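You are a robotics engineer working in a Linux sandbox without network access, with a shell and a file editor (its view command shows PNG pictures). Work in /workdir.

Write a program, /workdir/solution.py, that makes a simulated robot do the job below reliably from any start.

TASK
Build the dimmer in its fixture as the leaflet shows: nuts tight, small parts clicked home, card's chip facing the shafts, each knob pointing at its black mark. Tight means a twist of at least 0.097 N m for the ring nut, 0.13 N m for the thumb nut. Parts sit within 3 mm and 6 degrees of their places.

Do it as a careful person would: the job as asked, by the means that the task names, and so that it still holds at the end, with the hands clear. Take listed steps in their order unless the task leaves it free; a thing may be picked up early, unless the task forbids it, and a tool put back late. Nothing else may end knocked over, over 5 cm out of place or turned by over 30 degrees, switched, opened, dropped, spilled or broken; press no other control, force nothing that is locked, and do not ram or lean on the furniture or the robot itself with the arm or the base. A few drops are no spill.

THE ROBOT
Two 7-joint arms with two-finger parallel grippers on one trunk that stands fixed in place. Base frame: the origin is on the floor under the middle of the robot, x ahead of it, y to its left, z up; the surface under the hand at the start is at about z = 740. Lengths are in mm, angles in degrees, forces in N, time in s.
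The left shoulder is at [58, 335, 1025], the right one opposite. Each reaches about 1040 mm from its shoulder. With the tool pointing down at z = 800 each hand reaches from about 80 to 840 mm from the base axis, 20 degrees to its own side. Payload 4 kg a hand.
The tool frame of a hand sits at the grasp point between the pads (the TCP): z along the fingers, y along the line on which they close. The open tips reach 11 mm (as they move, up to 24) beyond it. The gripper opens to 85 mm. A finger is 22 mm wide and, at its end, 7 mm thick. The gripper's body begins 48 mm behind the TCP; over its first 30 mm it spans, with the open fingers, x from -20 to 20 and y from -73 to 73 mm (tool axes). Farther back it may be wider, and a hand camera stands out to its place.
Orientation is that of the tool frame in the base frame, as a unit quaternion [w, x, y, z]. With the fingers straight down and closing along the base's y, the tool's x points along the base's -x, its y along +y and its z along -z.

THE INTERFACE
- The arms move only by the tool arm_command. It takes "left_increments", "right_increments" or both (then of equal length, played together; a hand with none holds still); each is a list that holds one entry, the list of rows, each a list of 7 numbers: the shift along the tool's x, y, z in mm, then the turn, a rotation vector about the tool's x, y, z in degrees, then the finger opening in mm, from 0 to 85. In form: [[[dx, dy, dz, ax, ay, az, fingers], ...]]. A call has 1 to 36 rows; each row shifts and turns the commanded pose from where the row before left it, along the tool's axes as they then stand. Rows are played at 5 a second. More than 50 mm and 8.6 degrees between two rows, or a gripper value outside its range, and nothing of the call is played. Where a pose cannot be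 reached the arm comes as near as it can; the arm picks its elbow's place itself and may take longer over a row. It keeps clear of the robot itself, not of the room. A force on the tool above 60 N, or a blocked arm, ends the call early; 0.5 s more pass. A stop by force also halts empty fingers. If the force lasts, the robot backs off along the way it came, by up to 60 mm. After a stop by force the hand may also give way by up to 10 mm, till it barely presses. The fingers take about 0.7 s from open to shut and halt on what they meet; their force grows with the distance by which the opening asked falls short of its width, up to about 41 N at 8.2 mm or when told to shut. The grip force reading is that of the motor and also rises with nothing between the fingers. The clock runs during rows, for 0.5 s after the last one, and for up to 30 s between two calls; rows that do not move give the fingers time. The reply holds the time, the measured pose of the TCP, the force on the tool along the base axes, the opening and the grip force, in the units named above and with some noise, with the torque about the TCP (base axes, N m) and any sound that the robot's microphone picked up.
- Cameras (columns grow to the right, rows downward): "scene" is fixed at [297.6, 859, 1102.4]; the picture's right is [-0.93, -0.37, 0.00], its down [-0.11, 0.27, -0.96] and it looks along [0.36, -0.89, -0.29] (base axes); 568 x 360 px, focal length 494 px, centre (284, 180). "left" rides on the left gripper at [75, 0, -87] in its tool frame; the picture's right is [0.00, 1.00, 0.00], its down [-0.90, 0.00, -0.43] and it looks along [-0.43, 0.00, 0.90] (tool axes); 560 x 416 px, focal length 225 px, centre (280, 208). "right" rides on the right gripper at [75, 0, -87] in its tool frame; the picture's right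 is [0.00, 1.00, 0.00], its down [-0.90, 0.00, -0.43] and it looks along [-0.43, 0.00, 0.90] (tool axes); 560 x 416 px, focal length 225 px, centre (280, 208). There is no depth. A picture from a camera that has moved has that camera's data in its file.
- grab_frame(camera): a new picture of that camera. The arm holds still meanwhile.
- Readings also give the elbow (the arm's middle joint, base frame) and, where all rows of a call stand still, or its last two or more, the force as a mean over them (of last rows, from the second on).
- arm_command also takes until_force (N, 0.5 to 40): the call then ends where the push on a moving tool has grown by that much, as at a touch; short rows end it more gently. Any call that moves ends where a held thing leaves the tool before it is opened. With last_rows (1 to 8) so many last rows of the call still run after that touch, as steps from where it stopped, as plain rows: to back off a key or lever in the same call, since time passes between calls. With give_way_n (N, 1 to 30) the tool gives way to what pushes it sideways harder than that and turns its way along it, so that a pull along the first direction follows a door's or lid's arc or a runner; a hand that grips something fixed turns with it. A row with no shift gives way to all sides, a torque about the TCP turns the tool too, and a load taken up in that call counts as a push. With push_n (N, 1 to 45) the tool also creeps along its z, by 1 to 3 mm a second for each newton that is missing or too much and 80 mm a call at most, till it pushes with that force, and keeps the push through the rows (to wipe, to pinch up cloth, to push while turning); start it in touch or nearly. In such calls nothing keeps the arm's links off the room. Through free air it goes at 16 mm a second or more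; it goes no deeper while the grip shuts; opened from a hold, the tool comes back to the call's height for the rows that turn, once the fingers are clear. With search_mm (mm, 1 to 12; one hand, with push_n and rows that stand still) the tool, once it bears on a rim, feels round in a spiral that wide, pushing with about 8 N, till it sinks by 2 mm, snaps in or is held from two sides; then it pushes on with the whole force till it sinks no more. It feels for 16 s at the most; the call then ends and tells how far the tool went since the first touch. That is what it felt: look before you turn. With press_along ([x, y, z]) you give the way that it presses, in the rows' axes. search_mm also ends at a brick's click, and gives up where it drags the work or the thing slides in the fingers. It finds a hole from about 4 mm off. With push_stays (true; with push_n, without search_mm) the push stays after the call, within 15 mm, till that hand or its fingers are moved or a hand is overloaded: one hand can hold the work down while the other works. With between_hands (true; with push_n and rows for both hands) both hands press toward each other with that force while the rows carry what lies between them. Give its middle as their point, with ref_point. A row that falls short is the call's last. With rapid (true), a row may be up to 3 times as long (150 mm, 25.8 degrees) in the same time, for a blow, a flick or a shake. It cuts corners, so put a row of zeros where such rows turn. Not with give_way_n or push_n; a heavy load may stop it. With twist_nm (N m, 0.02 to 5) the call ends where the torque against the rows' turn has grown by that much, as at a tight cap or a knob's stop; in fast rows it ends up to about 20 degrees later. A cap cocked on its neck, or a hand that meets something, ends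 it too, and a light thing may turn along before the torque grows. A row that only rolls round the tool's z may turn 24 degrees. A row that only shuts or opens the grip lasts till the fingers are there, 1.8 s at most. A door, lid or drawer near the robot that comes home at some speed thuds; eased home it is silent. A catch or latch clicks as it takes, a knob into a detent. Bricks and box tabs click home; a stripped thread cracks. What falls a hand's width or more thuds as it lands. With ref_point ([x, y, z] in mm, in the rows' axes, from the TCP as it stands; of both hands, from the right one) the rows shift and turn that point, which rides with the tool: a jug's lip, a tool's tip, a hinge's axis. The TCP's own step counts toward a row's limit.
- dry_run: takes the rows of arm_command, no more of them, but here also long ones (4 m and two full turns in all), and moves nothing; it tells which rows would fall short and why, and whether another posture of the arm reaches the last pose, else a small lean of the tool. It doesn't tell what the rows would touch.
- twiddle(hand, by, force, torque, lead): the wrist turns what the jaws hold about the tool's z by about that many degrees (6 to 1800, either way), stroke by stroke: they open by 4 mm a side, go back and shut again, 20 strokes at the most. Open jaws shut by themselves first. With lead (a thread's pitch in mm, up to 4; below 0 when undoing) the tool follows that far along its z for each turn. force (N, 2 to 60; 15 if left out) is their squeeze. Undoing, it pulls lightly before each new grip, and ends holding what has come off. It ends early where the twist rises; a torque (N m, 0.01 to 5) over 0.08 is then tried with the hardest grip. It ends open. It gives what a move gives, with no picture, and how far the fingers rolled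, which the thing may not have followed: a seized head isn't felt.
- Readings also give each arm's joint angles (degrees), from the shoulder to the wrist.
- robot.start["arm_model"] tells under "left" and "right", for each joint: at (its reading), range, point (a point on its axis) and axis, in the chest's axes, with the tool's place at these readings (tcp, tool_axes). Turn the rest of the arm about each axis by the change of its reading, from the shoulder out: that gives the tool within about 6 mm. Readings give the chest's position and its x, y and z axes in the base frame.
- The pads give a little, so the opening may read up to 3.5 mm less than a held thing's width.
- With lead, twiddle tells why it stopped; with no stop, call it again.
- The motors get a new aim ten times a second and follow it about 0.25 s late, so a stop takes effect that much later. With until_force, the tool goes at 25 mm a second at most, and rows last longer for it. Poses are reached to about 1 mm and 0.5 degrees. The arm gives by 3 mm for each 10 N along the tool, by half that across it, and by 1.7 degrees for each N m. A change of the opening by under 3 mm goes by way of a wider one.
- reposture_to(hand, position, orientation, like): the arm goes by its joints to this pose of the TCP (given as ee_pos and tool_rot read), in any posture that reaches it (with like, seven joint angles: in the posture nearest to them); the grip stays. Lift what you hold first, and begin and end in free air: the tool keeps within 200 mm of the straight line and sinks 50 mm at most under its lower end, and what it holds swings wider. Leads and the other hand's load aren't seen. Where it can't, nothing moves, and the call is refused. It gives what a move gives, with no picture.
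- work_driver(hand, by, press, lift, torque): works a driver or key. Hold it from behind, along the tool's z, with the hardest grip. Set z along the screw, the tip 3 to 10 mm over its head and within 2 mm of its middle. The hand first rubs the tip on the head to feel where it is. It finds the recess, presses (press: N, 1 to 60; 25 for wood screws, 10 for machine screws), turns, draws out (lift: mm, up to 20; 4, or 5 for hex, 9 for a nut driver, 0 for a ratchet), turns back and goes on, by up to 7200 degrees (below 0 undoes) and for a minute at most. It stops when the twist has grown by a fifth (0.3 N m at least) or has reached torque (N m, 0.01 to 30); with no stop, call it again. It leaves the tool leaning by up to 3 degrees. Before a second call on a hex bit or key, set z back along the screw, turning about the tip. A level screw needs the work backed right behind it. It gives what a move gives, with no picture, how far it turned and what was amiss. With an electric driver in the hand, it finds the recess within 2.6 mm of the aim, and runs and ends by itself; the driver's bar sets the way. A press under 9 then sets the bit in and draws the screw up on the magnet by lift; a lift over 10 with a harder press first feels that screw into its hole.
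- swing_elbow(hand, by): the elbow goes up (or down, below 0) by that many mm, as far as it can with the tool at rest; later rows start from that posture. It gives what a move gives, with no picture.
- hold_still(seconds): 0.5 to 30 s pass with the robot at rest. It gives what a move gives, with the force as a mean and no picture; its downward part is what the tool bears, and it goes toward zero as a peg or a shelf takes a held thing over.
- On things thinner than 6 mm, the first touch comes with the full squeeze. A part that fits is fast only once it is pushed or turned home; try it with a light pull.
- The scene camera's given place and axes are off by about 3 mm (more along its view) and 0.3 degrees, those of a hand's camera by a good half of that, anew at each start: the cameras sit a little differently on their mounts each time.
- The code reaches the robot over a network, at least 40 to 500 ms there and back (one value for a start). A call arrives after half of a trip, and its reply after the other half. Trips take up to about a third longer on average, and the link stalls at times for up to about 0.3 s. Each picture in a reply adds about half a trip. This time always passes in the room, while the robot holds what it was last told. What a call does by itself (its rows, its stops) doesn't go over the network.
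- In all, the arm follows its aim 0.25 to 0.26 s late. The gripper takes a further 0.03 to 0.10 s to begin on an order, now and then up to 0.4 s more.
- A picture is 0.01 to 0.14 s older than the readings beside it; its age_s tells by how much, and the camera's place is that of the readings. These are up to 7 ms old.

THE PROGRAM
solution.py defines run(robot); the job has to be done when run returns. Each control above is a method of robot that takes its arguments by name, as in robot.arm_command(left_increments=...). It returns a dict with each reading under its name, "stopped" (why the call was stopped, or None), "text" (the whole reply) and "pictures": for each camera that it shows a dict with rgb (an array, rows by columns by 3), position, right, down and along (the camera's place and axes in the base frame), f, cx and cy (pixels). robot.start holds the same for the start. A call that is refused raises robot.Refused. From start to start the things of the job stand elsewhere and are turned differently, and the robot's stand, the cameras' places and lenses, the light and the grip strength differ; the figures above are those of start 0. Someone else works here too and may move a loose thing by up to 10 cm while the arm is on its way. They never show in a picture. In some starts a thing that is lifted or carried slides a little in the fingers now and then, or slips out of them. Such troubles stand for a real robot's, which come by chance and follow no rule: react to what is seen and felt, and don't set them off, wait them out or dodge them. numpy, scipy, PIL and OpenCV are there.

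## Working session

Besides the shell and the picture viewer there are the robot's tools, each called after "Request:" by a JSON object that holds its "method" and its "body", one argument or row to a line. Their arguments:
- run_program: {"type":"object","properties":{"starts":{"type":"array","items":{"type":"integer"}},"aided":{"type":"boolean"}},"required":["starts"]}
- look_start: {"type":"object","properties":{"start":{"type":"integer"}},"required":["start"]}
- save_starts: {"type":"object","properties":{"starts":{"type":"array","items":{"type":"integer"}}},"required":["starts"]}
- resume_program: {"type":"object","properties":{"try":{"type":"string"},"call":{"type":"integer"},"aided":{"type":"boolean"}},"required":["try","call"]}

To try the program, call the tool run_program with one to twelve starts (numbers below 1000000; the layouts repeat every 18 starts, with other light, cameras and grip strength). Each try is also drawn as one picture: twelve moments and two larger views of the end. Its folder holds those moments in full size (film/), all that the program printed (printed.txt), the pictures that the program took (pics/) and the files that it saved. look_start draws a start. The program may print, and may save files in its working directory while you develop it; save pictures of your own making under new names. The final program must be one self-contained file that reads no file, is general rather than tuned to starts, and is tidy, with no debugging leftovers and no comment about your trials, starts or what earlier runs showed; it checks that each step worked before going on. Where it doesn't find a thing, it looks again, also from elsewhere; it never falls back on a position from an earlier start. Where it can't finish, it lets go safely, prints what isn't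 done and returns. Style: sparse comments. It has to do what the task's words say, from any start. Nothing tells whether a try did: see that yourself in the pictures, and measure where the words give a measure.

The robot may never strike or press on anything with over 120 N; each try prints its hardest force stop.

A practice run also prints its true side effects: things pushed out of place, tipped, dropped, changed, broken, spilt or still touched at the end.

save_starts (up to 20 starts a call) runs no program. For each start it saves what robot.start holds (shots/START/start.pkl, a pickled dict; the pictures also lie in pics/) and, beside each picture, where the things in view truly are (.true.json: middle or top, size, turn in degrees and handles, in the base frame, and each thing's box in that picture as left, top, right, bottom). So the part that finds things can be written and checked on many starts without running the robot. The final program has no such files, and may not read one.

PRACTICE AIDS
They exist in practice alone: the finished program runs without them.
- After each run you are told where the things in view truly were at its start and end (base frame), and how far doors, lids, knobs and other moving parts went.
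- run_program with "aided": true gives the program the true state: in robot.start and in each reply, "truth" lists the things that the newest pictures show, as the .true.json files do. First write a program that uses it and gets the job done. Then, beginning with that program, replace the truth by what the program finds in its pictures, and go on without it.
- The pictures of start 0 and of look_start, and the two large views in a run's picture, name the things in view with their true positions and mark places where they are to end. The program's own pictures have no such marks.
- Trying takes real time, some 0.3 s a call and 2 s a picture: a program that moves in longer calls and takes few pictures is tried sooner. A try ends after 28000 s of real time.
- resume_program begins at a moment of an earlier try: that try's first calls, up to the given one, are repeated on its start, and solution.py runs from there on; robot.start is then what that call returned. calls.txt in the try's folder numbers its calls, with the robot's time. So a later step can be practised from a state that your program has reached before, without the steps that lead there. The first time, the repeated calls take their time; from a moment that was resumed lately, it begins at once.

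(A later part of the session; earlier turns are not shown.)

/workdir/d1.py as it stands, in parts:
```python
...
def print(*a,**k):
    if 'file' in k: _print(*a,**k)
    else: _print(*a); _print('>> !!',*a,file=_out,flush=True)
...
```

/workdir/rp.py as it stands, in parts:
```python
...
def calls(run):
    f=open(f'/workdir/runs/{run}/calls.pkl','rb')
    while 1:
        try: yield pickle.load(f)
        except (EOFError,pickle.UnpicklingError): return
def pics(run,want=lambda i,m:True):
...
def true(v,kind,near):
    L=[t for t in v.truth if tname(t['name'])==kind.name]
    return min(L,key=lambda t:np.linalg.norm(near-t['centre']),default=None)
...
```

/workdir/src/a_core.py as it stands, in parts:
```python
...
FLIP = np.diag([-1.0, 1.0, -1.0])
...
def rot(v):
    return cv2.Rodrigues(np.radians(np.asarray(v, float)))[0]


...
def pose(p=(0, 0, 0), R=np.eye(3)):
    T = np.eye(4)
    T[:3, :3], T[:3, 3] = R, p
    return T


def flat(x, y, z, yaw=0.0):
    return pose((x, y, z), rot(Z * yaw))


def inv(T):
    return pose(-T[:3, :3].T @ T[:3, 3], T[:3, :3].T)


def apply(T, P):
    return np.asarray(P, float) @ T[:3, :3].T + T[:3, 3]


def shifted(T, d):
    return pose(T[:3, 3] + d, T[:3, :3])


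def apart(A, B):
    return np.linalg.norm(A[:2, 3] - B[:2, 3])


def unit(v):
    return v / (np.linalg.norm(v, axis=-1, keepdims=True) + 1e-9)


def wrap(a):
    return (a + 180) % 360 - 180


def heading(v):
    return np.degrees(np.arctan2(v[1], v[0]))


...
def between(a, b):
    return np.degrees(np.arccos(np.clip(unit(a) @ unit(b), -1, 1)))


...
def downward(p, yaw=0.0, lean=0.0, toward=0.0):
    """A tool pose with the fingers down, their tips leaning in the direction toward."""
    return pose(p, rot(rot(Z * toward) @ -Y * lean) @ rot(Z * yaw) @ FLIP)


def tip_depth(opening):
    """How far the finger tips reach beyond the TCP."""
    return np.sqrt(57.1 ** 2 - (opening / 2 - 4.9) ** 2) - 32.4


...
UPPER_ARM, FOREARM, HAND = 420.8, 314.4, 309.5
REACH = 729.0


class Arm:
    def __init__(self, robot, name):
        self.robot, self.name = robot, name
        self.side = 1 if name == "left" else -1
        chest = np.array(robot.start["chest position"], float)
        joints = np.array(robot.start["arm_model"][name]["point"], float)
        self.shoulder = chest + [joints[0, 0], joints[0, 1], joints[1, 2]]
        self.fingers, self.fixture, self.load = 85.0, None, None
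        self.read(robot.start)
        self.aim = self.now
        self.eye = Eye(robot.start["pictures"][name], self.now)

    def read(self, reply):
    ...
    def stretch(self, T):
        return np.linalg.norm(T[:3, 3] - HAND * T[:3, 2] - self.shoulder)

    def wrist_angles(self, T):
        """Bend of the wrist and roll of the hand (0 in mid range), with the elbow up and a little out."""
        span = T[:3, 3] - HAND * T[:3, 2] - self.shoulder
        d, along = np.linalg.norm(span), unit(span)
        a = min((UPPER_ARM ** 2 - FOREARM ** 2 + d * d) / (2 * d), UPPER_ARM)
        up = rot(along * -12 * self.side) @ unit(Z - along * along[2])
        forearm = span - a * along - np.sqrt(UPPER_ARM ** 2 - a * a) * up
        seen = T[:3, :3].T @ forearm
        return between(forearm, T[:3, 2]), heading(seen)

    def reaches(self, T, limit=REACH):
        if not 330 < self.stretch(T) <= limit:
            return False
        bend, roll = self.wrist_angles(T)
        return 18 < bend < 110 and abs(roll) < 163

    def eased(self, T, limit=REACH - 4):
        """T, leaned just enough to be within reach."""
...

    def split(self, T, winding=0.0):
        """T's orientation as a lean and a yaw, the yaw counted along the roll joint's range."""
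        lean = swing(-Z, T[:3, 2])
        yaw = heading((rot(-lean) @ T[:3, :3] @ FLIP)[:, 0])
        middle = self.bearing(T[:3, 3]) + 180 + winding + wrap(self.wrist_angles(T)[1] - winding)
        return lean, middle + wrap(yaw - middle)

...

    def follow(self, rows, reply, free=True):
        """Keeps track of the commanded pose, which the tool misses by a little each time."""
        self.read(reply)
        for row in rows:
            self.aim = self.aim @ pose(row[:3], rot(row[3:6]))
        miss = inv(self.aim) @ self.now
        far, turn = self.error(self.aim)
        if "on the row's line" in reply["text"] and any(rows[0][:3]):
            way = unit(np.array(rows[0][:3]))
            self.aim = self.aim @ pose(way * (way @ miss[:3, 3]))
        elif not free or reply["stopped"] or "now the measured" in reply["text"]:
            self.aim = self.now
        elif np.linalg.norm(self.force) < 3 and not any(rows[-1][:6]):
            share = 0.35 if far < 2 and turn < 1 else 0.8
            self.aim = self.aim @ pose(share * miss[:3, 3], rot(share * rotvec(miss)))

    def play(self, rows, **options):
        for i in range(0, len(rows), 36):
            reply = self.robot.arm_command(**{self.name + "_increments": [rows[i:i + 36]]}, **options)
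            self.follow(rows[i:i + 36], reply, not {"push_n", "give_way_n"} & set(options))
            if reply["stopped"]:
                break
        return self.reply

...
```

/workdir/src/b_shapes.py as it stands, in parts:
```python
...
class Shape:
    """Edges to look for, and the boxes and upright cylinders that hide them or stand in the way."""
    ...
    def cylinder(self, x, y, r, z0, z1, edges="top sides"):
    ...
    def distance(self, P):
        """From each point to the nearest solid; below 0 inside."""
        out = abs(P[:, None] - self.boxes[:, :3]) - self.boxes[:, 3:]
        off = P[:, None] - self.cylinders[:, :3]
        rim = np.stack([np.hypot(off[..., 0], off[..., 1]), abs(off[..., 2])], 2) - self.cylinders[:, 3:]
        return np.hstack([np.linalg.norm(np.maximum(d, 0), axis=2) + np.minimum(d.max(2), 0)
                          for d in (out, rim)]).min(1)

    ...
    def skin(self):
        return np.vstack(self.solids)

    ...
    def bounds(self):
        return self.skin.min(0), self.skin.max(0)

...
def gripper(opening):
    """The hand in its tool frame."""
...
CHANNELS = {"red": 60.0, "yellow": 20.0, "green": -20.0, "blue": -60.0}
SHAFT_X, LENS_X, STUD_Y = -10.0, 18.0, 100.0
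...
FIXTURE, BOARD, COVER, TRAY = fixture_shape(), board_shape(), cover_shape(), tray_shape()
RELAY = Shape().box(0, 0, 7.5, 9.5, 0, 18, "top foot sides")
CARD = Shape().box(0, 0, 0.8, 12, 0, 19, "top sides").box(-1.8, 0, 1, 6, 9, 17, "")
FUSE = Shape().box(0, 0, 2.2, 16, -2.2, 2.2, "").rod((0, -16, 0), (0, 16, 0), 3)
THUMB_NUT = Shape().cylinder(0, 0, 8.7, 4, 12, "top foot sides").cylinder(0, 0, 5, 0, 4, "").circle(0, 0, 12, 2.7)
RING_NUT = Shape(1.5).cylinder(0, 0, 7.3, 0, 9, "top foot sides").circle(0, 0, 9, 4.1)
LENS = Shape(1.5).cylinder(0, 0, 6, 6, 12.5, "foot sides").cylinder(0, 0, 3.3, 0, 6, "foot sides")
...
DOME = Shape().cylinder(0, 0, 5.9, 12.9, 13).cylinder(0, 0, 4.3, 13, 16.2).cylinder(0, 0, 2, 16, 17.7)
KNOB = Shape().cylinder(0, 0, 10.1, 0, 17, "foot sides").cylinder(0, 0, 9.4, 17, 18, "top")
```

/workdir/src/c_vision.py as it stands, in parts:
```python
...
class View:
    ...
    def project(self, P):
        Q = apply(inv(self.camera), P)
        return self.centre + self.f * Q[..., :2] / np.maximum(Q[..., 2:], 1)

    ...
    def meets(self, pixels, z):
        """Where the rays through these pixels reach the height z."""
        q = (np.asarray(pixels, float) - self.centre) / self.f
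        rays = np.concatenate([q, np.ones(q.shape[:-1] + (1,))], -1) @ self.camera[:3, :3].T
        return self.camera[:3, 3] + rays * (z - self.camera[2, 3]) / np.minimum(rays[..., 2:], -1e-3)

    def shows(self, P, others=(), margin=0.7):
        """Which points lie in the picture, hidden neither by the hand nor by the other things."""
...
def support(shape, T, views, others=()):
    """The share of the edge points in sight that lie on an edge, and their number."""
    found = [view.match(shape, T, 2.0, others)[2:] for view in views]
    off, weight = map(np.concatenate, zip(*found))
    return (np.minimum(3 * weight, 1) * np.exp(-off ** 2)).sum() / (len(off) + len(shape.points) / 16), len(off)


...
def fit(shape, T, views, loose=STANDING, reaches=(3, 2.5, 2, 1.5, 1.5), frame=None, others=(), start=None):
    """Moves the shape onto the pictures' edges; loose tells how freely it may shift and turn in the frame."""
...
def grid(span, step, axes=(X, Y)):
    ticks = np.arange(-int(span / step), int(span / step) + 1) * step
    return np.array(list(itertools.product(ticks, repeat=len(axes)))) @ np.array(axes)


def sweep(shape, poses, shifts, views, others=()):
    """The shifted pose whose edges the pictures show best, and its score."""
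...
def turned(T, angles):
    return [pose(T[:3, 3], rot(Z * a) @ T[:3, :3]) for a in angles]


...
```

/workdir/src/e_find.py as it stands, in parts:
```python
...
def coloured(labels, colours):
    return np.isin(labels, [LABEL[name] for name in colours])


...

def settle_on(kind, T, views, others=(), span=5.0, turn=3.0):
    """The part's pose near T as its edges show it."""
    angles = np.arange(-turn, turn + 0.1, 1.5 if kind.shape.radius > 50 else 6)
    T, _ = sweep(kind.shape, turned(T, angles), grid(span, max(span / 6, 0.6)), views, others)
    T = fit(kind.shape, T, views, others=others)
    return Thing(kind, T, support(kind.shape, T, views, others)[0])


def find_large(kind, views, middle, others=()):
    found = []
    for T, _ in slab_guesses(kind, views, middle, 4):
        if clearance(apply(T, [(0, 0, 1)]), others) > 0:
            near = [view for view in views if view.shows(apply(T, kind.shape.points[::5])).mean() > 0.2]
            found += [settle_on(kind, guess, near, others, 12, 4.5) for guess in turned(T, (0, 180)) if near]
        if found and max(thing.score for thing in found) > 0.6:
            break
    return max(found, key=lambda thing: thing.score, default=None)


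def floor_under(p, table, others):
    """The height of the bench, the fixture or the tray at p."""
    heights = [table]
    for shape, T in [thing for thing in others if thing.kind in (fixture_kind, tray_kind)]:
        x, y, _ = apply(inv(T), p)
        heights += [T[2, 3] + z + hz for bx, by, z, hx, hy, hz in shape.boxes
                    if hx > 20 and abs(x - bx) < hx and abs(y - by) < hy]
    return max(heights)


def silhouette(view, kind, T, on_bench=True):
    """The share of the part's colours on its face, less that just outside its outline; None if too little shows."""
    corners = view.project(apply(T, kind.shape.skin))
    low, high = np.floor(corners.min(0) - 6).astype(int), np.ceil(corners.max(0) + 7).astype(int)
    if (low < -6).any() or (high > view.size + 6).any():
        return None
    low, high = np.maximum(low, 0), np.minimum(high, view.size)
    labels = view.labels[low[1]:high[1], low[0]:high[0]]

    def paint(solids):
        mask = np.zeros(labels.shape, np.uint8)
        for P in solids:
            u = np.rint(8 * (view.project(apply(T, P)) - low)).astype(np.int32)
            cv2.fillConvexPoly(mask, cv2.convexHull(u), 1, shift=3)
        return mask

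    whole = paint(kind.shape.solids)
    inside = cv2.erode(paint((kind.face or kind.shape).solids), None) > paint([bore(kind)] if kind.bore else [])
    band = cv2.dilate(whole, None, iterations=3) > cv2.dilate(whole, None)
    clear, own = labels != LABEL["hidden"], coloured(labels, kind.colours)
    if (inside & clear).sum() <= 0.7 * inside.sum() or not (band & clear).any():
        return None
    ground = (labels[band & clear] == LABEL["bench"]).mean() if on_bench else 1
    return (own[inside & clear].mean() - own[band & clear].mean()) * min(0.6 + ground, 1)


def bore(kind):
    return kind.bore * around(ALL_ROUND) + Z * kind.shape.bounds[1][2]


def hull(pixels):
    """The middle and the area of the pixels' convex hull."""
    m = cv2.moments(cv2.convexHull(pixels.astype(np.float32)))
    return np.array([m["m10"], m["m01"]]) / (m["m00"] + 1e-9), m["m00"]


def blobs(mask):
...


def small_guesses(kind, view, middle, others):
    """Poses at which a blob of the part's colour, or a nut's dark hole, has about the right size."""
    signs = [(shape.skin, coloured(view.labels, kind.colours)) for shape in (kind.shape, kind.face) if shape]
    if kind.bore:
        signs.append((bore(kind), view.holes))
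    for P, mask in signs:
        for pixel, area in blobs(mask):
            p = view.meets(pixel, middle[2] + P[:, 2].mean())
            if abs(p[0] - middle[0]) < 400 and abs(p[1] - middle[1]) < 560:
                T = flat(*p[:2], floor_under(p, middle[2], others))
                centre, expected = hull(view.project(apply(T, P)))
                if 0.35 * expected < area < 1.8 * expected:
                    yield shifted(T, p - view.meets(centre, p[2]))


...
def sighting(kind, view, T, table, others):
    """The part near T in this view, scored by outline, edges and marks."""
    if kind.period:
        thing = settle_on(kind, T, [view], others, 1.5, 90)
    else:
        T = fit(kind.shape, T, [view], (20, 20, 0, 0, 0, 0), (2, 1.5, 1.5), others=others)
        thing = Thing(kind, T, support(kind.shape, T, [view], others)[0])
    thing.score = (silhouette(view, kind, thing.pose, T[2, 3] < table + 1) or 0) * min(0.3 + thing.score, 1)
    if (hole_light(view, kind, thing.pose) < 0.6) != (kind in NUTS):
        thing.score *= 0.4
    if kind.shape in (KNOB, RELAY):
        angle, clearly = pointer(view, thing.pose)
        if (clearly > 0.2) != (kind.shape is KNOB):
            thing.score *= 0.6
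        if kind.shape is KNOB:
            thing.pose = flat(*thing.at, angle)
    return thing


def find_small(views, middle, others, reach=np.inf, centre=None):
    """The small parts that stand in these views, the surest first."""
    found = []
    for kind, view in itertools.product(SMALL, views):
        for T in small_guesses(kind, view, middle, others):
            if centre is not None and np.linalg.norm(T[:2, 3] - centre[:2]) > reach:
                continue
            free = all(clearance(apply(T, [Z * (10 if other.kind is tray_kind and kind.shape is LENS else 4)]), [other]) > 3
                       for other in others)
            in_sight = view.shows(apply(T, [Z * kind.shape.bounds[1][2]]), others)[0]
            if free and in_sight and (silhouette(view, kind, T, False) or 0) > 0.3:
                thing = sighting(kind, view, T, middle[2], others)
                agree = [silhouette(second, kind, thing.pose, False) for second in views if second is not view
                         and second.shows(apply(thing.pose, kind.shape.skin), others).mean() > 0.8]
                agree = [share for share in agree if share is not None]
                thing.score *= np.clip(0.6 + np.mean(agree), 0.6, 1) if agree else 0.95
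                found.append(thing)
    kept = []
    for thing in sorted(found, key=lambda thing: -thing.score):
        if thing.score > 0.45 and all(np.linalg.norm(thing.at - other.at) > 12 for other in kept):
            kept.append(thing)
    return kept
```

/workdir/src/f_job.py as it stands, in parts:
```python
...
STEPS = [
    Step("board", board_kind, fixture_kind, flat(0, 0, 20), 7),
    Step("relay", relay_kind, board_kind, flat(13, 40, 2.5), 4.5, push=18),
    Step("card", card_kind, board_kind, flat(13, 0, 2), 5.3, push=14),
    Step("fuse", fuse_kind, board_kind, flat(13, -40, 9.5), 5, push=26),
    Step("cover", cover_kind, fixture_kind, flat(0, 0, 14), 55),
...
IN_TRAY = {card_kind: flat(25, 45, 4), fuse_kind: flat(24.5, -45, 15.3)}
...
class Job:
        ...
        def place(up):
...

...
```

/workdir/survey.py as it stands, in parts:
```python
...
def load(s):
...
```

View /workdir/runs/017_start0/film.png

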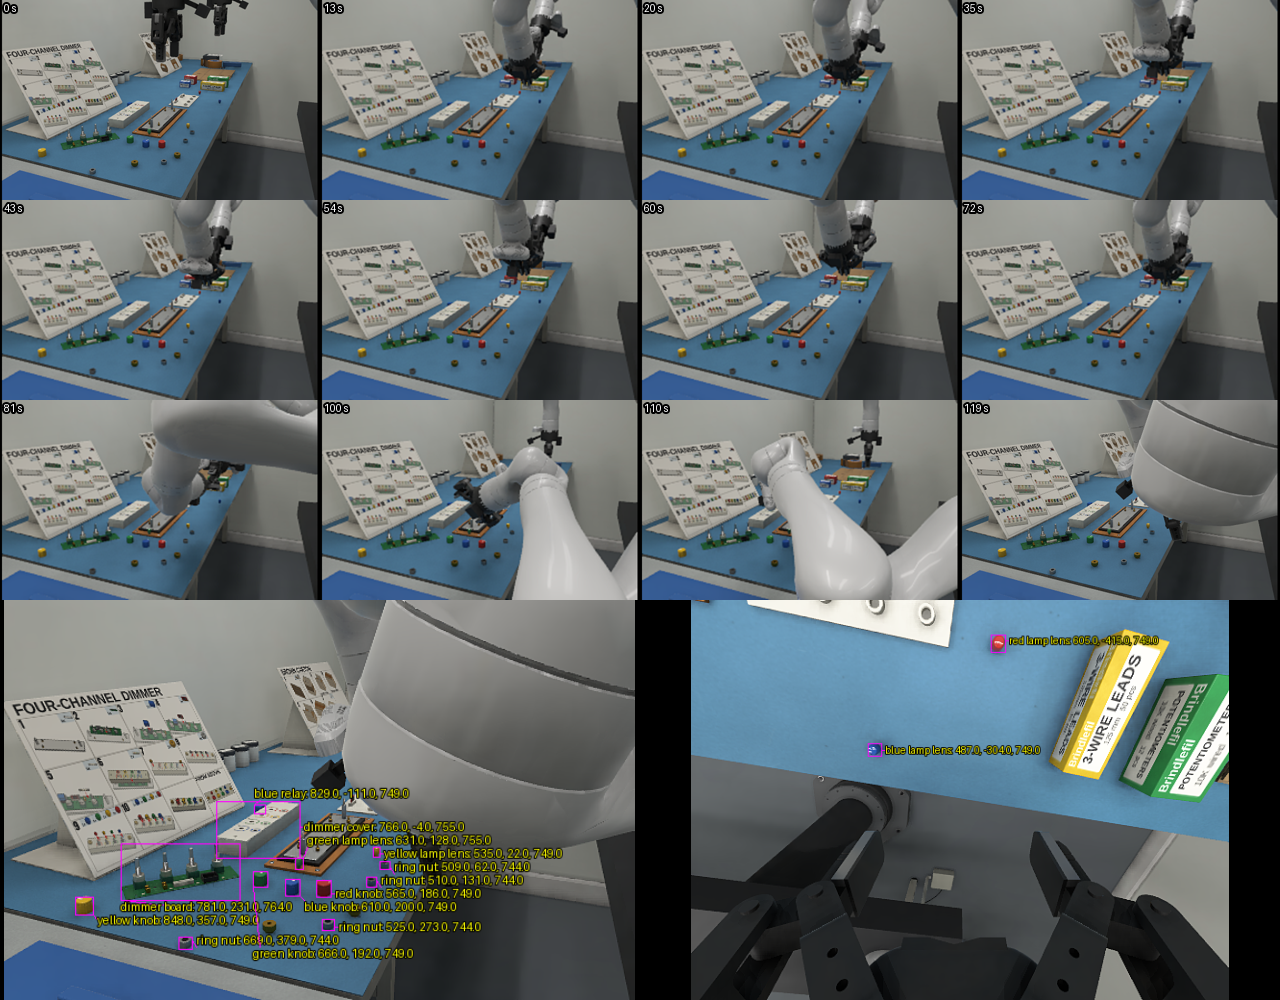

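```bash
cd /workdir
cp -r src src_v16 && cat > src/d_plan.py <<'E'


# ---------------------------------------------------------------- parts and grips

@dataclasses.dataclass(eq=False)
class Grip:
    """The tool's pose in a part's frame, and the part's width there."""
    tool: np.ndarray
    width: float
    cost: float


def grips(places, width, bite, floor, yaws, lean=40, cost=0.0):
    """Grips whose finger tips reach down to bite at the part's axis, and nowhere under floor."""
    found = []
    for (x, y), yaw, pitch in itertools.product(places, yaws, range(-lean, lean + 1, 5)):
        R = rot(Z * yaw) @ FLIP @ rot(Y * pitch)
        along = np.clip((bite + 1 - floor) / (abs(R[2, 0]) + 1e-6), 5, 11)
        tip = np.array([x, y, max(bite, floor + along * abs(R[2, 0]))]) + (11 - along) * np.sign(R[2, 0]) * R[:, 0]
        found.append(Grip(pose(tip - tip_depth(width) * R[:, 2], R), width, cost + abs(pitch) / 5))
    return found


def clearance(P, others, enough=8.0):
    """The least distance from the points to these things, up to enough."""
    least = enough
    for shape, T in others:
        Q = apply(inv(T), P)
        Q = Q[((Q > shape.bounds[0] - enough) & (Q < shape.bounds[1] + enough)).all(1)]
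        if len(Q):
            least = min(least, shape.distance(Q).min())
    return least


def room(shape, T, others, enough=8.0):
    """The least distance between a shape and these things, up to enough."""
    near = [(other, U) for other, U in others
            if np.linalg.norm(T[:2, 3] - U[:2, 3]) < other.radius + shape.radius + enough]
    if not near:
        return enough
    theirs = np.vstack([apply(U, other.skin) for other, U in near])
    return min(clearance(apply(T, shape.skin), near, enough), clearance(theirs, [(shape, T)], enough))


@dataclasses.dataclass(eq=False)
class Kind:
    """A sort of part. It looks the same after a turn by period (0 if round); face is the piece that shows its colours.

    falls lists the ways in which it can lie, as (tilt, turn about its own axis); stub is how much of its lower end
    a hand may hold while the other hand takes it.
    """
    name: str
    shape: Shape
    colours: tuple
    period: int = 0
    grips: list = ()
    falls: tuple = ()
    stub: float = 0.0
    face: Shape = None
    bore: float = 0.0

    @property
    def large(self):
        return self.shape.radius > 50

    @functools.cached_property
    def rests(self):
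        """Its poses on a floor, upright first."""
        found = []
        for tilt, turn in ((0, 0), *self.falls):
            R = rot(Y * tilt) @ rot(Z * turn)
            P = self.shape.skin @ R.T
            found.append(pose((-(P[:, 0].min() + P[:, 0].max()) / 2 * (tilt > 0), 0, -P[:, 2].min()), R))
        return found


@dataclasses.dataclass(eq=False)
class Thing:
    kind: Kind
    pose: np.ndarray
    score: float = 1.0
    fall: int = 0

    def __iter__(self):
        return iter((self.kind.shape, self.pose))

    @property
    def at(self):
        return self.pose[:3, 3]

    @property
    def rest(self):
        return self.kind.rests[self.fall]

    @property
    def ground(self):
        """The level frame on the floor under it."""
        return self.pose @ inv(self.rest)

    @property
    def lies(self):
        return self.rest[2, 2] < 0.5


ROUND, AXIS = range(0, 360, 15), [(0, 0)]
SIDE, OVER = (90, 0), (180, 0)
fixture_kind = Kind("fixture", FIXTURE, ("orange",), 180)
tray_kind = Kind("tray", TRAY, ("pale",), 360)
board_kind = Kind("board", BOARD, ("green",), 360, [
    grip for y in CHANNELS.values() for yaw in ROUND if abs(wrap(2 * yaw)) >= 90
    for grip in grips([(SHAFT_X, y)], 16.5, 13.5, 13.5, [yaw], cost=abs(y) / 10 + 2 - abs(wrap(2 * yaw)) / 90)])
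cover_kind = Kind("cover", COVER, ("pale",), 360, [
    grip for y in range(-40, 41, 20) for grip in grips([(0, y)], 58, 8, 4, (90, 270), cost=abs(y) / 3)])
relay_kind = Kind("relay", RELAY, ("blue",), 180, grips(AXIS, 19, 9.5, 8.5, (0, 180))
                  + grips(AXIS, 15, 9.5, 8.5, (90, 270)), (SIDE, (90, 90), OVER), 7)
card_kind = Kind("card", CARD, ("red",), 360, grips([(-1, 0)], 3.6, 9.5, 8.5, (90, 270)), (SIDE, (90, 180)), 7)
fuse_kind = Kind("fuse", FUSE, ("pale", "other"), 180, grips(AXIS, 32, -2.6, -3.6, (0, 180)))
thumb_kind = Kind("thumb nut", THUMB_NUT, ("yellow", "orange"), 0, grips(AXIS, 17.6, 4.5, 1, ROUND),
                  ((47, 0), SIDE, OVER), 3.2, bore=2.6)
ring_kind = Kind("ring nut", RING_NUT, ("pale", "dark"), 0, grips(AXIS, 14.6, 2, 1, ROUND), (SIDE,), 3,
                 Shape().cylinder(0, 0, 7.3, 8.8, 9), 3.7)
lens_kinds = {colour: Kind(colour + " lens", LENS, (colour,), 0, grips(AXIS, 12, 7.4, 6.8, ROUND, 35), (SIDE,), 4.5, DOME)
              for colour in CHANNELS}
knob_kinds = {colour: Kind(colour + " knob", KNOB, (colour,), 0, grips(AXIS, 20.4, 6, 1.5, ROUND), (SIDE, OVER), 6)
              for colour in CHANNELS}
NUTS = (thumb_kind, ring_kind)
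SMALL = [relay_kind, *NUTS, *lens_kinds.values(), *knob_kinds.values()]
SPARE, RELEASE = 9.0, 4.5


def on_floor(thing, choices):
    return [Grip(inv(thing.rest) @ grip.tool, grip.width, grip.cost) for grip in choices]


def tip_height(thing):
    """How near the floor the finger tips go to pick up a fallen part; for the thin card they touch it."""
    return -1.0 if thing.kind is card_kind else 1.0


def rough_grips(thing):
    """For moving a part to a better place."""
    kind = thing.kind
    if thing.lies:
        length, width, _ = np.ptp(apply(thing.rest, kind.shape.skin), axis=0)
        low = tip_height(thing)
        return on_floor(thing, grips(AXIS, width, low, low, (0, 180)) + grips(AXIS, length, low, low, (90, 270), cost=3))
    if kind.shape is LENS:
        return grips(AXIS, 12, 4, 1, ROUND, 45)
    if kind is not cover_kind:
        return kind.grips
    found = []
    for y, roll in itertools.product(range(-60, 61, 20), range(-18, 19, 6)):
        for grip in grips([(0, y)], 58, 3, 2, (90, 270), 55, abs(y) / 2.5 + abs(roll) * 0.8):
            tip = apply(grip.tool, Z * tip_depth(58))
            rolled = pose(tip + Z * abs(roll) * 0.68, rot(Y * roll)) @ pose(-tip) @ grip.tool
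            found.append(Grip(rolled, grip.width, grip.cost))
    return found


def stub_grips(thing):
    """Grips on the lower end of a fallen part, which leave its top free for the other hand."""
    kind, rest = thing.kind, thing.rest
    width = np.ptp(apply(rest, kind.shape.skin[kind.shape.skin[:, 2] <= kind.stub])[:, 1])
    if rest[2, 2] > -0.5:
        low = tip_height(thing)
        return on_floor(thing, grips([apply(rest, Z * (kind.stub - 11))[:2]], width, low, low, (0, 180), 0))
    low = rest[2, 3] - kind.stub
    leaning = grips(AXIS, width, low, low, range(0, 360, kind.period or 45), 15)
    return on_floor(thing, [grip for grip in leaning if grip.cost == 3])


def posture_cost(arm, tool, opening, others):
    """How awkward it is to work at this pose, and to come down to it."""
    inward, hand = -arm.side * (tool[1, 3] - arm.fixture[1, 3]), gripper(round(opening))
    if inward > 220 or not arm.reaches(tool) or apply(tool, hand.skin)[:, 2].min() < arm.fixture[2, 3] - 1.5:
        return np.inf
    gap = room(hand, tool, others, 5.0)
    return ((5 - gap) ** 2 / 2 + 30 * (gap < 0.3) + max(inward, 0) / 100 + max(arm.stretch(tool) - 715, 0) / 10
            + (max(abs(arm.wrist_angles(tool)[1]) - 100, 0) / 30) ** 2)


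@dataclasses.dataclass
class Plan:
    """Who grips a part how and where it goes, in the fixture's frame; then is the other hand's share."""
    cost: float = 60.0
    arm: Arm = None
    grip: Grip = None
    goal: np.ndarray = None
    then: "Plan" = None


def choose(arms, choices, T, goals, here, there):
    """The cheapest plan for taking a part from T to one of the goals."""
    best, known = Plan(), {}
    for grip in sorted(choices, key=lambda grip: grip.cost):
        for arm in arms if grip.cost < best.cost else ():
            cost = grip.cost + posture_cost(arm, T @ grip.tool, grip.width + SPARE, here)
            for goal in goals if cost < best.cost else ():
                tool = arm.fixture @ goal @ grip.tool
                key = arm, *np.round(tool[:3].ravel(), 1)
                if key not in known:
                    known[key] = posture_cost(arm, tool, grip.width + RELEASE, there), arm.split(tool)[1]
                total = cost + known[key][0] + abs(known[key][1] - arm.split(T @ grip.tool)[1]) / 200
                if total < best.cost:
                    best = Plan(total, arm, grip, goal)
    return best
E
python - <<'E'
import re
p='/workdir/src/a_core.py'; s=open(p).read()
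s=s.replace('''        """Bend of the wrist and roll of the hand (0 in mid range), with the elbow up and a little out."""''','''        """The wrist's bend, the hand's roll (0 in mid range), and whether the wrist has to flip over to get there."""''')
s=s.replace('''        forearm = span - a * along - np.sqrt(UPPER_ARM ** 2 - a * a) * up
        seen = T[:3, :3].T @ forearm
        return between(forearm, T[:3, 2]), heading(seen)
''','''        forearm = unit(span - a * along - np.sqrt(UPPER_ARM ** 2 - a * a) * up)
        across = unit(np.cross(np.cross(along, up), forearm))
        inward, aside = -across @ T[:3, 2], np.cross(forearm, across) @ T[:3, 2]
        return between(forearm, T[:3, 2]), heading(T[:3, :3].T @ forearm), inward < 0.25 and abs(aside) < 0.42
''')
s=s.replace('''        bend, roll = self.wrist_angles(T)
        return 18 < bend < 110 and abs(roll) < 163''','''        bend, roll, flipped = self.wrist_angles(T)
        return 18 < bend < 110 and abs(roll) < 163 and not flipped''')
s=s.replace('''        elif not free or reply["stopped"] or "now the measured" in reply["text"]:
            self.aim = self.now
''','''        elif reply["stopped"] or "now the measured" in reply["text"]:
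            self.aim = self.now
        elif pushing:
            self.aim = shifted(self.now, -Z * GIVE * self.force[2])
''')
s=s.replace("def follow(self, rows, reply, free=True):","def follow(self, rows, reply, pushing=False):")
s=s.replace('''reply, not {"push_n", "give_way_n"} & set(options))''','''reply, "push_n" in options)''')
s=s.replace("REACH = 729.0\n","REACH = 729.0\nGIVE = 0.8  # mm for each N that the tool presses down with\n")
s=s.replace('''        self.fingers, self.fixture, self.load = 85.0, None, None
''','''        self.fingers, self.fixture, self.load, self.held = 85.0, None, None, 0.0
''')
s=s.replace('''    def split(self, T, winding=0.0):''','''    def over(self, p, yaw, opening):
        """The most upright pose that has the finger tips at p."""
        R = self.eased(downward(p + Z * tip_depth(opening), yaw), REACH)[:3, :3]
        return pose(p - R[:, 2] * tip_depth(opening), R)

    def split(self, T, winding=0.0):''')
open(p,'w').write(s)
E
python - <<'E'
import sys; sys.argv=['x']
import glob,pickle
for f in sorted(glob.glob('/workdir/src/[a-d]*.py')): exec(open(f).read())
class Rb: start=pickle.load(open('/workdir/shots/0/start.pkl','rb'))
L,R=[Arm(Rb,h) for h in('left','right')]
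for p,lean,toward,yaw in (((600,200,860),0,0,180),((600,200,860),30,0,180),((600,200,860),65,0,0),((850,200,770),50,0,180),((480,0,900),45,-90,-90),((480,0,900),80,-90,90),((480,0,900),80,-90,-90),((500,200,770),20,0,180),((500,200,770),35,0,180)):
    T=downward(np.array(p,float),yaw,lean,toward); print(p,lean,toward,yaw,round(L.stretch(T)),L.wrist_angles(T),L.reaches(T))
E
```

```text
(600, 200, 860) 0 0 180 574 (np.float64(59.713921508586616), np.float64(23.495662666973935), np.False_) True
(600, 200, 860) 30 0 180 419 (np.float64(21.747155716480613), np.float64(85.38038981383238), np.True_) False
(600, 200, 860) 65 0 0 292 (np.float64(74.52474987996656), np.float64(-9.075181629202296), np.False_) False
(850, 200, 770) 50 0 180 571 (np.float64(21.541801477330594), np.float64(128.39079053426678), np.True_) False
(480, 0, 900) 45 -90 -90 444 (np.float64(38.25019219541812), np.float64(59.99980352004549), np.False_) True
(480, 0, 900) 80 -90 90 427 (np.float64(68.42344278972442), np.float64(-166.35897868515073), np.False_) False
(480, 0, 900) 80 -90 -90 427 (np.float64(68.42344278972442), np.float64(13.641021314849294), np.False_) True
(500, 200, 770) 20 0 180 360 (np.float64(18.811132944034636), np.float64(108.73976907791783), np.True_) False
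(500, 200, 770) 35 0 180 293 (np.float64(39.94821156682845), np.float64(161.62732117404482), np.True_) False
```

```bash
cd /workdir && python - <<'E'
p='/workdir/src/e_find.py'; s=open(p).read()
s=s.replace('''def settle_on(kind, T, views, others=(), span=5.0, turn=3.0):
    """The part's pose near T as its edges show it."""
    angles = np.arange(-turn, turn + 0.1, 1.5 if kind.shape.radius > 50 else 6)
    T, _ = sweep(kind.shape, turned(T, angles), grid(span, max(span / 6, 0.6)), views, others)
    T = fit(kind.shape, T, views, others=others)
    return Thing(kind, T, support(kind.shape, T, views, others)[0])
''','''def settle_on(thing, views, others=(), span=5.0, turn=3.0):
    """The part nearby on the same floor, as its edges show it."""
    kind, angles = thing.kind, np.arange(-turn, turn + 0.1, 1.5 if thing.kind.large else 6)
    poses = [T @ thing.rest for T in turned(thing.ground, angles)]
    T, _ = sweep(kind.shape, poses, grid(span, max(span / 6, 0.6)), views, others)
    T = fit(kind.shape, T, views, frame=T @ inv(thing.rest), others=others)
    return Thing(kind, T, support(kind.shape, T, views, others)[0], thing.fall)
''')
s=s.replace("settle_on(kind, guess, near, others, 12, 4.5)","settle_on(Thing(kind, guess), near, others, 12, 4.5)")
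s=s.replace("settle_on(kind, T, [view], others, 1.5, 90)","settle_on(Thing(kind, T), [view], others, 1.5, 90)")
s=s.replace('''    """The height of the bench, the fixture or the tray at p."""
    heights = [table]
    for shape, T in [thing for thing in others if thing.kind in (fixture_kind, tray_kind)]:
''','''    """The height of the bench at p, or of the large thing that lies there."""
    heights = [table]
    for shape, T in others:
''')
s=s.replace('''    for P, mask in signs:
        for pixel, area in blobs(mask):
            p = view.meets(pixel, middle[2] + P[:, 2].mean())
            if abs(p[0] - middle[0]) < 400 and abs(p[1] - middle[1]) < 560:
                T = flat(*p[:2], floor_under(p, middle[2], others))
                centre, expected = hull(view.project(apply(T, P)))
                if 0.35 * expected < area < 1.8 * expected:
                    yield shifted(T, p - view.meets(centre, p[2]))
''','''    low = [thing for thing in others if thing.kind in (fixture_kind, tray_kind)]
    for P, mask in signs:
        for pixel, area in blobs(mask):
            p = view.meets(pixel, middle[2] + P[:, 2].mean())
            if on_bench(p, middle):
                T = flat(*p[:2], floor_under(p, middle[2], low))
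                centre, expected = hull(view.project(apply(T, P)))
                if 0.35 * expected < area < 1.8 * expected:
                    yield shifted(T, p - view.meets(centre, p[2]))
''')
s=s.replace('''def small_guesses(''','''def on_bench(p, middle):
    return abs(p[0] - middle[0]) < 400 and abs(p[1] - middle[1]) < 560


def small_guesses(''')
s=s.replace("def silhouette(view, kind, T, on_bench=True):","def silhouette(view, kind, T, bench_around=False):")
s=s.replace("if on_bench else 1","if bench_around else 1").replace("silhouette(view, kind, T, False)","silhouette(view, kind, T)").replace("silhouette(second, kind, thing.pose, False)","silhouette(second, kind, thing.pose)")
s=s.replace('''    whole = paint(kind.shape.solids)
    inside = cv2.erode(paint((kind.face or kind.shape).solids), None) > paint([bore(kind)] if kind.bore else [])
''','''    whole, upright = paint(kind.shape.solids), T[2, 2] > 0.9
    face = paint(kind.face.solids) if kind.face and upright else whole
    inside = cv2.erode(face, None) > paint([bore(kind)] if kind.bore and upright else [])
''')
s+='''

def fallen_guesses(kind, view, middle, others, near):
    """For each blob of the part's colour and each way to lie, the pose that fills the blob best."""
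    levels = {middle[2], *[T[2, 3] + z + hz for shape, T in others for _, _, z, hx, _, hz in shape.boxes if hx > 20]}
    for pixel, area in blobs(coloured(view.labels, kind.colours)):
        for level in sorted(levels, reverse=True):
            p = view.meets(pixel, level + 4)
            if floor_under(p, middle[2], others) >= level:
                break
        for fall, rest in enumerate(kind.rests if near(p) else ()):
            found = []
            for yaw in range(0, 360, 20 if kind.period or abs(rest[2, 2]) < 0.9 else 360):
                T = flat(*p[:2], level, yaw) @ rest
                centre, expected = hull(view.project(apply(T, kind.shape.skin)))
                if not 0.25 * expected < area < 2.5 * expected:
                    break
                T = shifted(T, p - view.meets(centre, p[2]))
                found.append(Thing(kind, T, silhouette(view, kind, T) or 0, fall))
            best = max(found, key=lambda thing: thing.score, default=None)
            if best and best.score > 0.3:
                yield best
                yield Thing(kind, turned(best.ground, [180])[0] @ rest, best.score, fall)


def judge(thing, views, others):
    """How well outline and edges agree with the views that show the part."""
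    kind, T = thing.kind, thing.pose
    views = [view for view in views if view.shows(apply(T, kind.shape.skin) + Z, others).mean() > 0.7]
    shares = [share for share in (silhouette(view, kind, T) for view in views) if share is not None]
    return np.mean(shares) * min(0.3 + support(kind.shape, T, views, others)[0], 1) if shares else 0.0


def find_fallen(kind, views, middle, others, near):
    """Parts of this kind however they lie, the surest first; near tells which places count."""
    guesses = [thing for view in views for thing in fallen_guesses(kind, view, middle, others, near)]
    found = []
    for guess in sorted(guesses, key=lambda thing: -thing.score)[:40]:
        seeing = [view for view in views if view.shows(apply(guess.pose, kind.shape.skin) + Z, others).mean() > 0.7]
        if seeing:
            found.append(settle_on(guess, seeing, others, 2.5, 12))
            found[-1].score = judge(found[-1], seeing, others)
    return distinct(found, 0.3)
'''
s=s.replace('''    kept = []
    for thing in sorted(found, key=lambda thing: -thing.score):
        if thing.score > 0.45 and all(np.linalg.norm(thing.at - other.at) > 12 for other in kept):
            kept.append(thing)
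    return kept
''','''    return distinct(found, 0.45)
''')
s=s.replace('''def find_small(views, middle, others, reach=np.inf, centre=None):
    """The small parts that stand in these views, the surest first."""''','''def distinct(things, least):
    kept = []
    for thing in sorted(things, key=lambda thing: -thing.score):
        if thing.score > least and all(apart(thing.ground, other.ground) > 12 for other in kept):
            kept.append(thing)
    return kept


def find_small(views, middle, others, near=lambda p: True):
    """The small parts that stand upright in these views, the surest first; near tells which places count."""''')
s=s.replace('''            if centre is not None and np.linalg.norm(T[:2, 3] - centre[:2]) > reach:
''','''            if not near(T[:3, 3]):
''')
open(p,'w').write(s)
E
cat > t31.py <<'E'
# presence figures in the after-release views, and at empty seats
from rp import *
import collections
R=collections.defaultdict(list)
for s in (1,2,3,4,5,6,7,8,9,10,11,16):
    for v in pics(f'016_start{s}',lambda i,m:m['caller'][-1] in('check',) or m['caller'][-1]=='look_closely'):
        if v.caller[-1]=='check':
            n=len(v.built)-1
            names=[t.kind.name for t in v.built]
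            L=open(f'runs/016_start{s}/calls.pkl','rb'); L.close()
            for st in STEPS:
                if st.kind.large or st.kind in NUTS: continue
                base=[t for t in v.built if t.kind is st.base]
                if not base or (st.base is board_kind and st.kind.shape is not KNOB and 'cover' in names): continue
                T=base[0].pose@st.seat
                if np.linalg.norm(T[:2,3]-(v.tool[:3,3]+v.tool[:3,2]*40)[:2])>45: continue
                t=true(v,st.kind,T[:3,3]); there=t is not None and np.linalg.norm(t['centre'][:2]-T[:2,3])<4
                sil=silhouette(v,st.kind,T)
                R[st.kind.name.split()[-1],there].append(-1 if sil is None else round(float(sil),2))
        else:
            for t in v.loose:
                if t.kind is tray_kind and apart(t.pose,v.tool)<90:
                    tr=settle_on(t,[v])
                    for k in IN_TRAY:
                        T=tr.pose@IN_TRAY[k]; u=true(v,k,T[:3,3]); there=u is not None and np.linalg.norm(u['centre'][:2]-T[:2,3])<4
                        if apart(T,v.tool)<40: R['tray '+k.name,there].append((round(float(silhouette(v,k,T) or -1),2),round(float(support(k.shape,T,[v],[tr])[0]),2)))
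for k in sorted(R): print(k,sorted(R[k]))
E
python t31.py | cut -c1-420
```

```text
('card', False) [0.0, 0.0, 0.0, 0.0, 0.0, 0.0, 0.0, 0.0, 0.0, 0.0, 0.0, 0.0, 0.0, 0.0, 0.0, 0.0]
('card', np.True_) [0.0, 0.0, 0.0, 0.0, 0.0, 0.22, 0.51, 0.55, 0.57, 0.59, 0.63, 0.66, 0.68, 0.68, 0.71, 0.71, 0.71, 0.75, 0.78, 0.79, 0.79, 0.82, 0.83]
('fuse', False) [-0.17, -0.16, -0.02, -0.02, -0.01, -0.01, 0.0, 0.0, 0.0, 0.01, 0.04, 0.05, 0.05, 0.09, 0.22]
('fuse', np.True_) [-0.2, -0.07, 0.04, 0.87, 0.93, 0.94, 0.95, 0.96, 0.97, 0.99]
('knob', np.False_) [-1, -1, -1, -1, -1, -1, -1, -1, -1, -1, -1, -1, -1, -1, -1, -1, -1, -1, -1, -1, -1, -1, -1, -1, -1, -1, -1, -1, -1, -1, -1, -1, -1, -1, -1, -1, -1, -1, -1, -1, -1, -1, -1, -1, -1, -1, -1, -1, -1, -1, -1, -1, -1, -1, -1, -1, -1, -1, -1, -1, -1, -1, -1, -1, -1, -1, -1, -1, -1, -1, -1, -1, -1, -1, -1, -1, -1, -1, -0.39, -0.15, -0.14, -0.14, -0.13, -0.11, -0.1, -0.1, -0.09, -0.09, -0.09, -0.09, -0.09
('knob', np.True_) [-1, -1, -1, -1, -1, -1, -1, -1, 0.73, 0.75, 0.76, 0.78, 0.78, 0.8, 0.8, 0.8, 0.81, 0.81, 0.82, 0.82, 0.82, 0.82, 0.82, 0.83, 0.83, 0.83, 0.83, 0.83, 0.83, 0.84, 0.84, 0.84, 0.85, 0.85, 0.85, 0.85, 0.85, 0.86, 0.86, 0.86, 0.87, 0.87, 0.89, 0.89, 0.89, 0.9, 0.9, 0.9, 0.9, 0.91, 0.91, 0.92, 0.92, 0.92, 0.93, 0.96]
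('lens', False) [-1, -1, -1, -1, -1, -1, -1, -0.84, -0.71, -0.68, -0.68, -0.68, -0.66, -0.61, -0.56, -0.45, -0.43, -0.42, -0.4, -0.38, -0.38, -0.36, -0.34, -0.34, -0.34, -0.33, -0.32, -0.32, -0.28, -0.27, -0.26, -0.26, -0.26, -0.25, -0.24, -0.23, -0.23, -0.23, -0.23, -0.21, -0.2, -0.2, -0.19, -0.19, -0.19, -0.19, -0.19, -0.17, -0.17, -0.16, -0.16, -0.15, -0.14, -0.13, -0.13, -0.13, -0.12, -0.1, -0.09, -0.08, -0.05, -
('lens', np.True_) [0.26, 0.28, 0.31, 0.34, 0.35, 0.35, 0.36, 0.36, 0.38, 0.4, 0.4, 0.41, 0.41, 0.42, 0.44, 0.45, 0.46, 0.46, 0.47, 0.47, 0.47, 0.47, 0.48, 0.48, 0.49, 0.49, 0.49, 0.51, 0.51, 0.51, 0.52, 0.52, 0.52, 0.53, 0.54, 0.54, 0.55, 0.56, 0.56, 0.56, 0.57, 0.57, 0.57, 0.58, 0.59, 0.62, 0.64, 0.64, 0.64, 0.67, 0.68, 0.7, 0.71, 0.72, 0.74, 0.75, 0.78, 0.78, 0.8, 0.92]
('relay', np.True_) [0.0, 0.0, 0.0, 0.0, 0.65, 0.82, 0.87, 0.9, 0.9, 0.91, 0.92, 0.92, 0.92, 0.92, 0.93, 0.93, 0.94, 0.95, 0.95, 0.96, 0.96, 0.96, 0.97, 0.97, 0.97, 0.98, 1.0]
('tray card', np.False_) [(-1.0, 0.66)]
('tray card', np.True_) [(0.58, 0.67), (0.58, 0.72), (0.59, 0.68), (0.7, 0.76), (0.71, 0.74), (0.75, 0.7), (0.75, 0.8), (0.79, 0.71), (0.82, 0.74), (0.92, 0.67), (0.93, 0.72), (0.93, 0.74)]
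('tray fuse', np.False_) [(-1.0, 0.33), (-0.0, 0.44)]
('tray fuse', np.True_) [(-1.0, 0.43), (-1.0, 0.45), (-1.0, 0.54), (-1.0, 0.55), (-1.0, 0.56), (-1.0, 0.63), (0.0, 0.55), (0.01, 0.61), (0.02, 0.36), (0.02, 0.65), (0.02, 0.66), (0.02, 0.69), (0.03, 0.72), (0.04, 0.7), (0.04, 0.71)]
```

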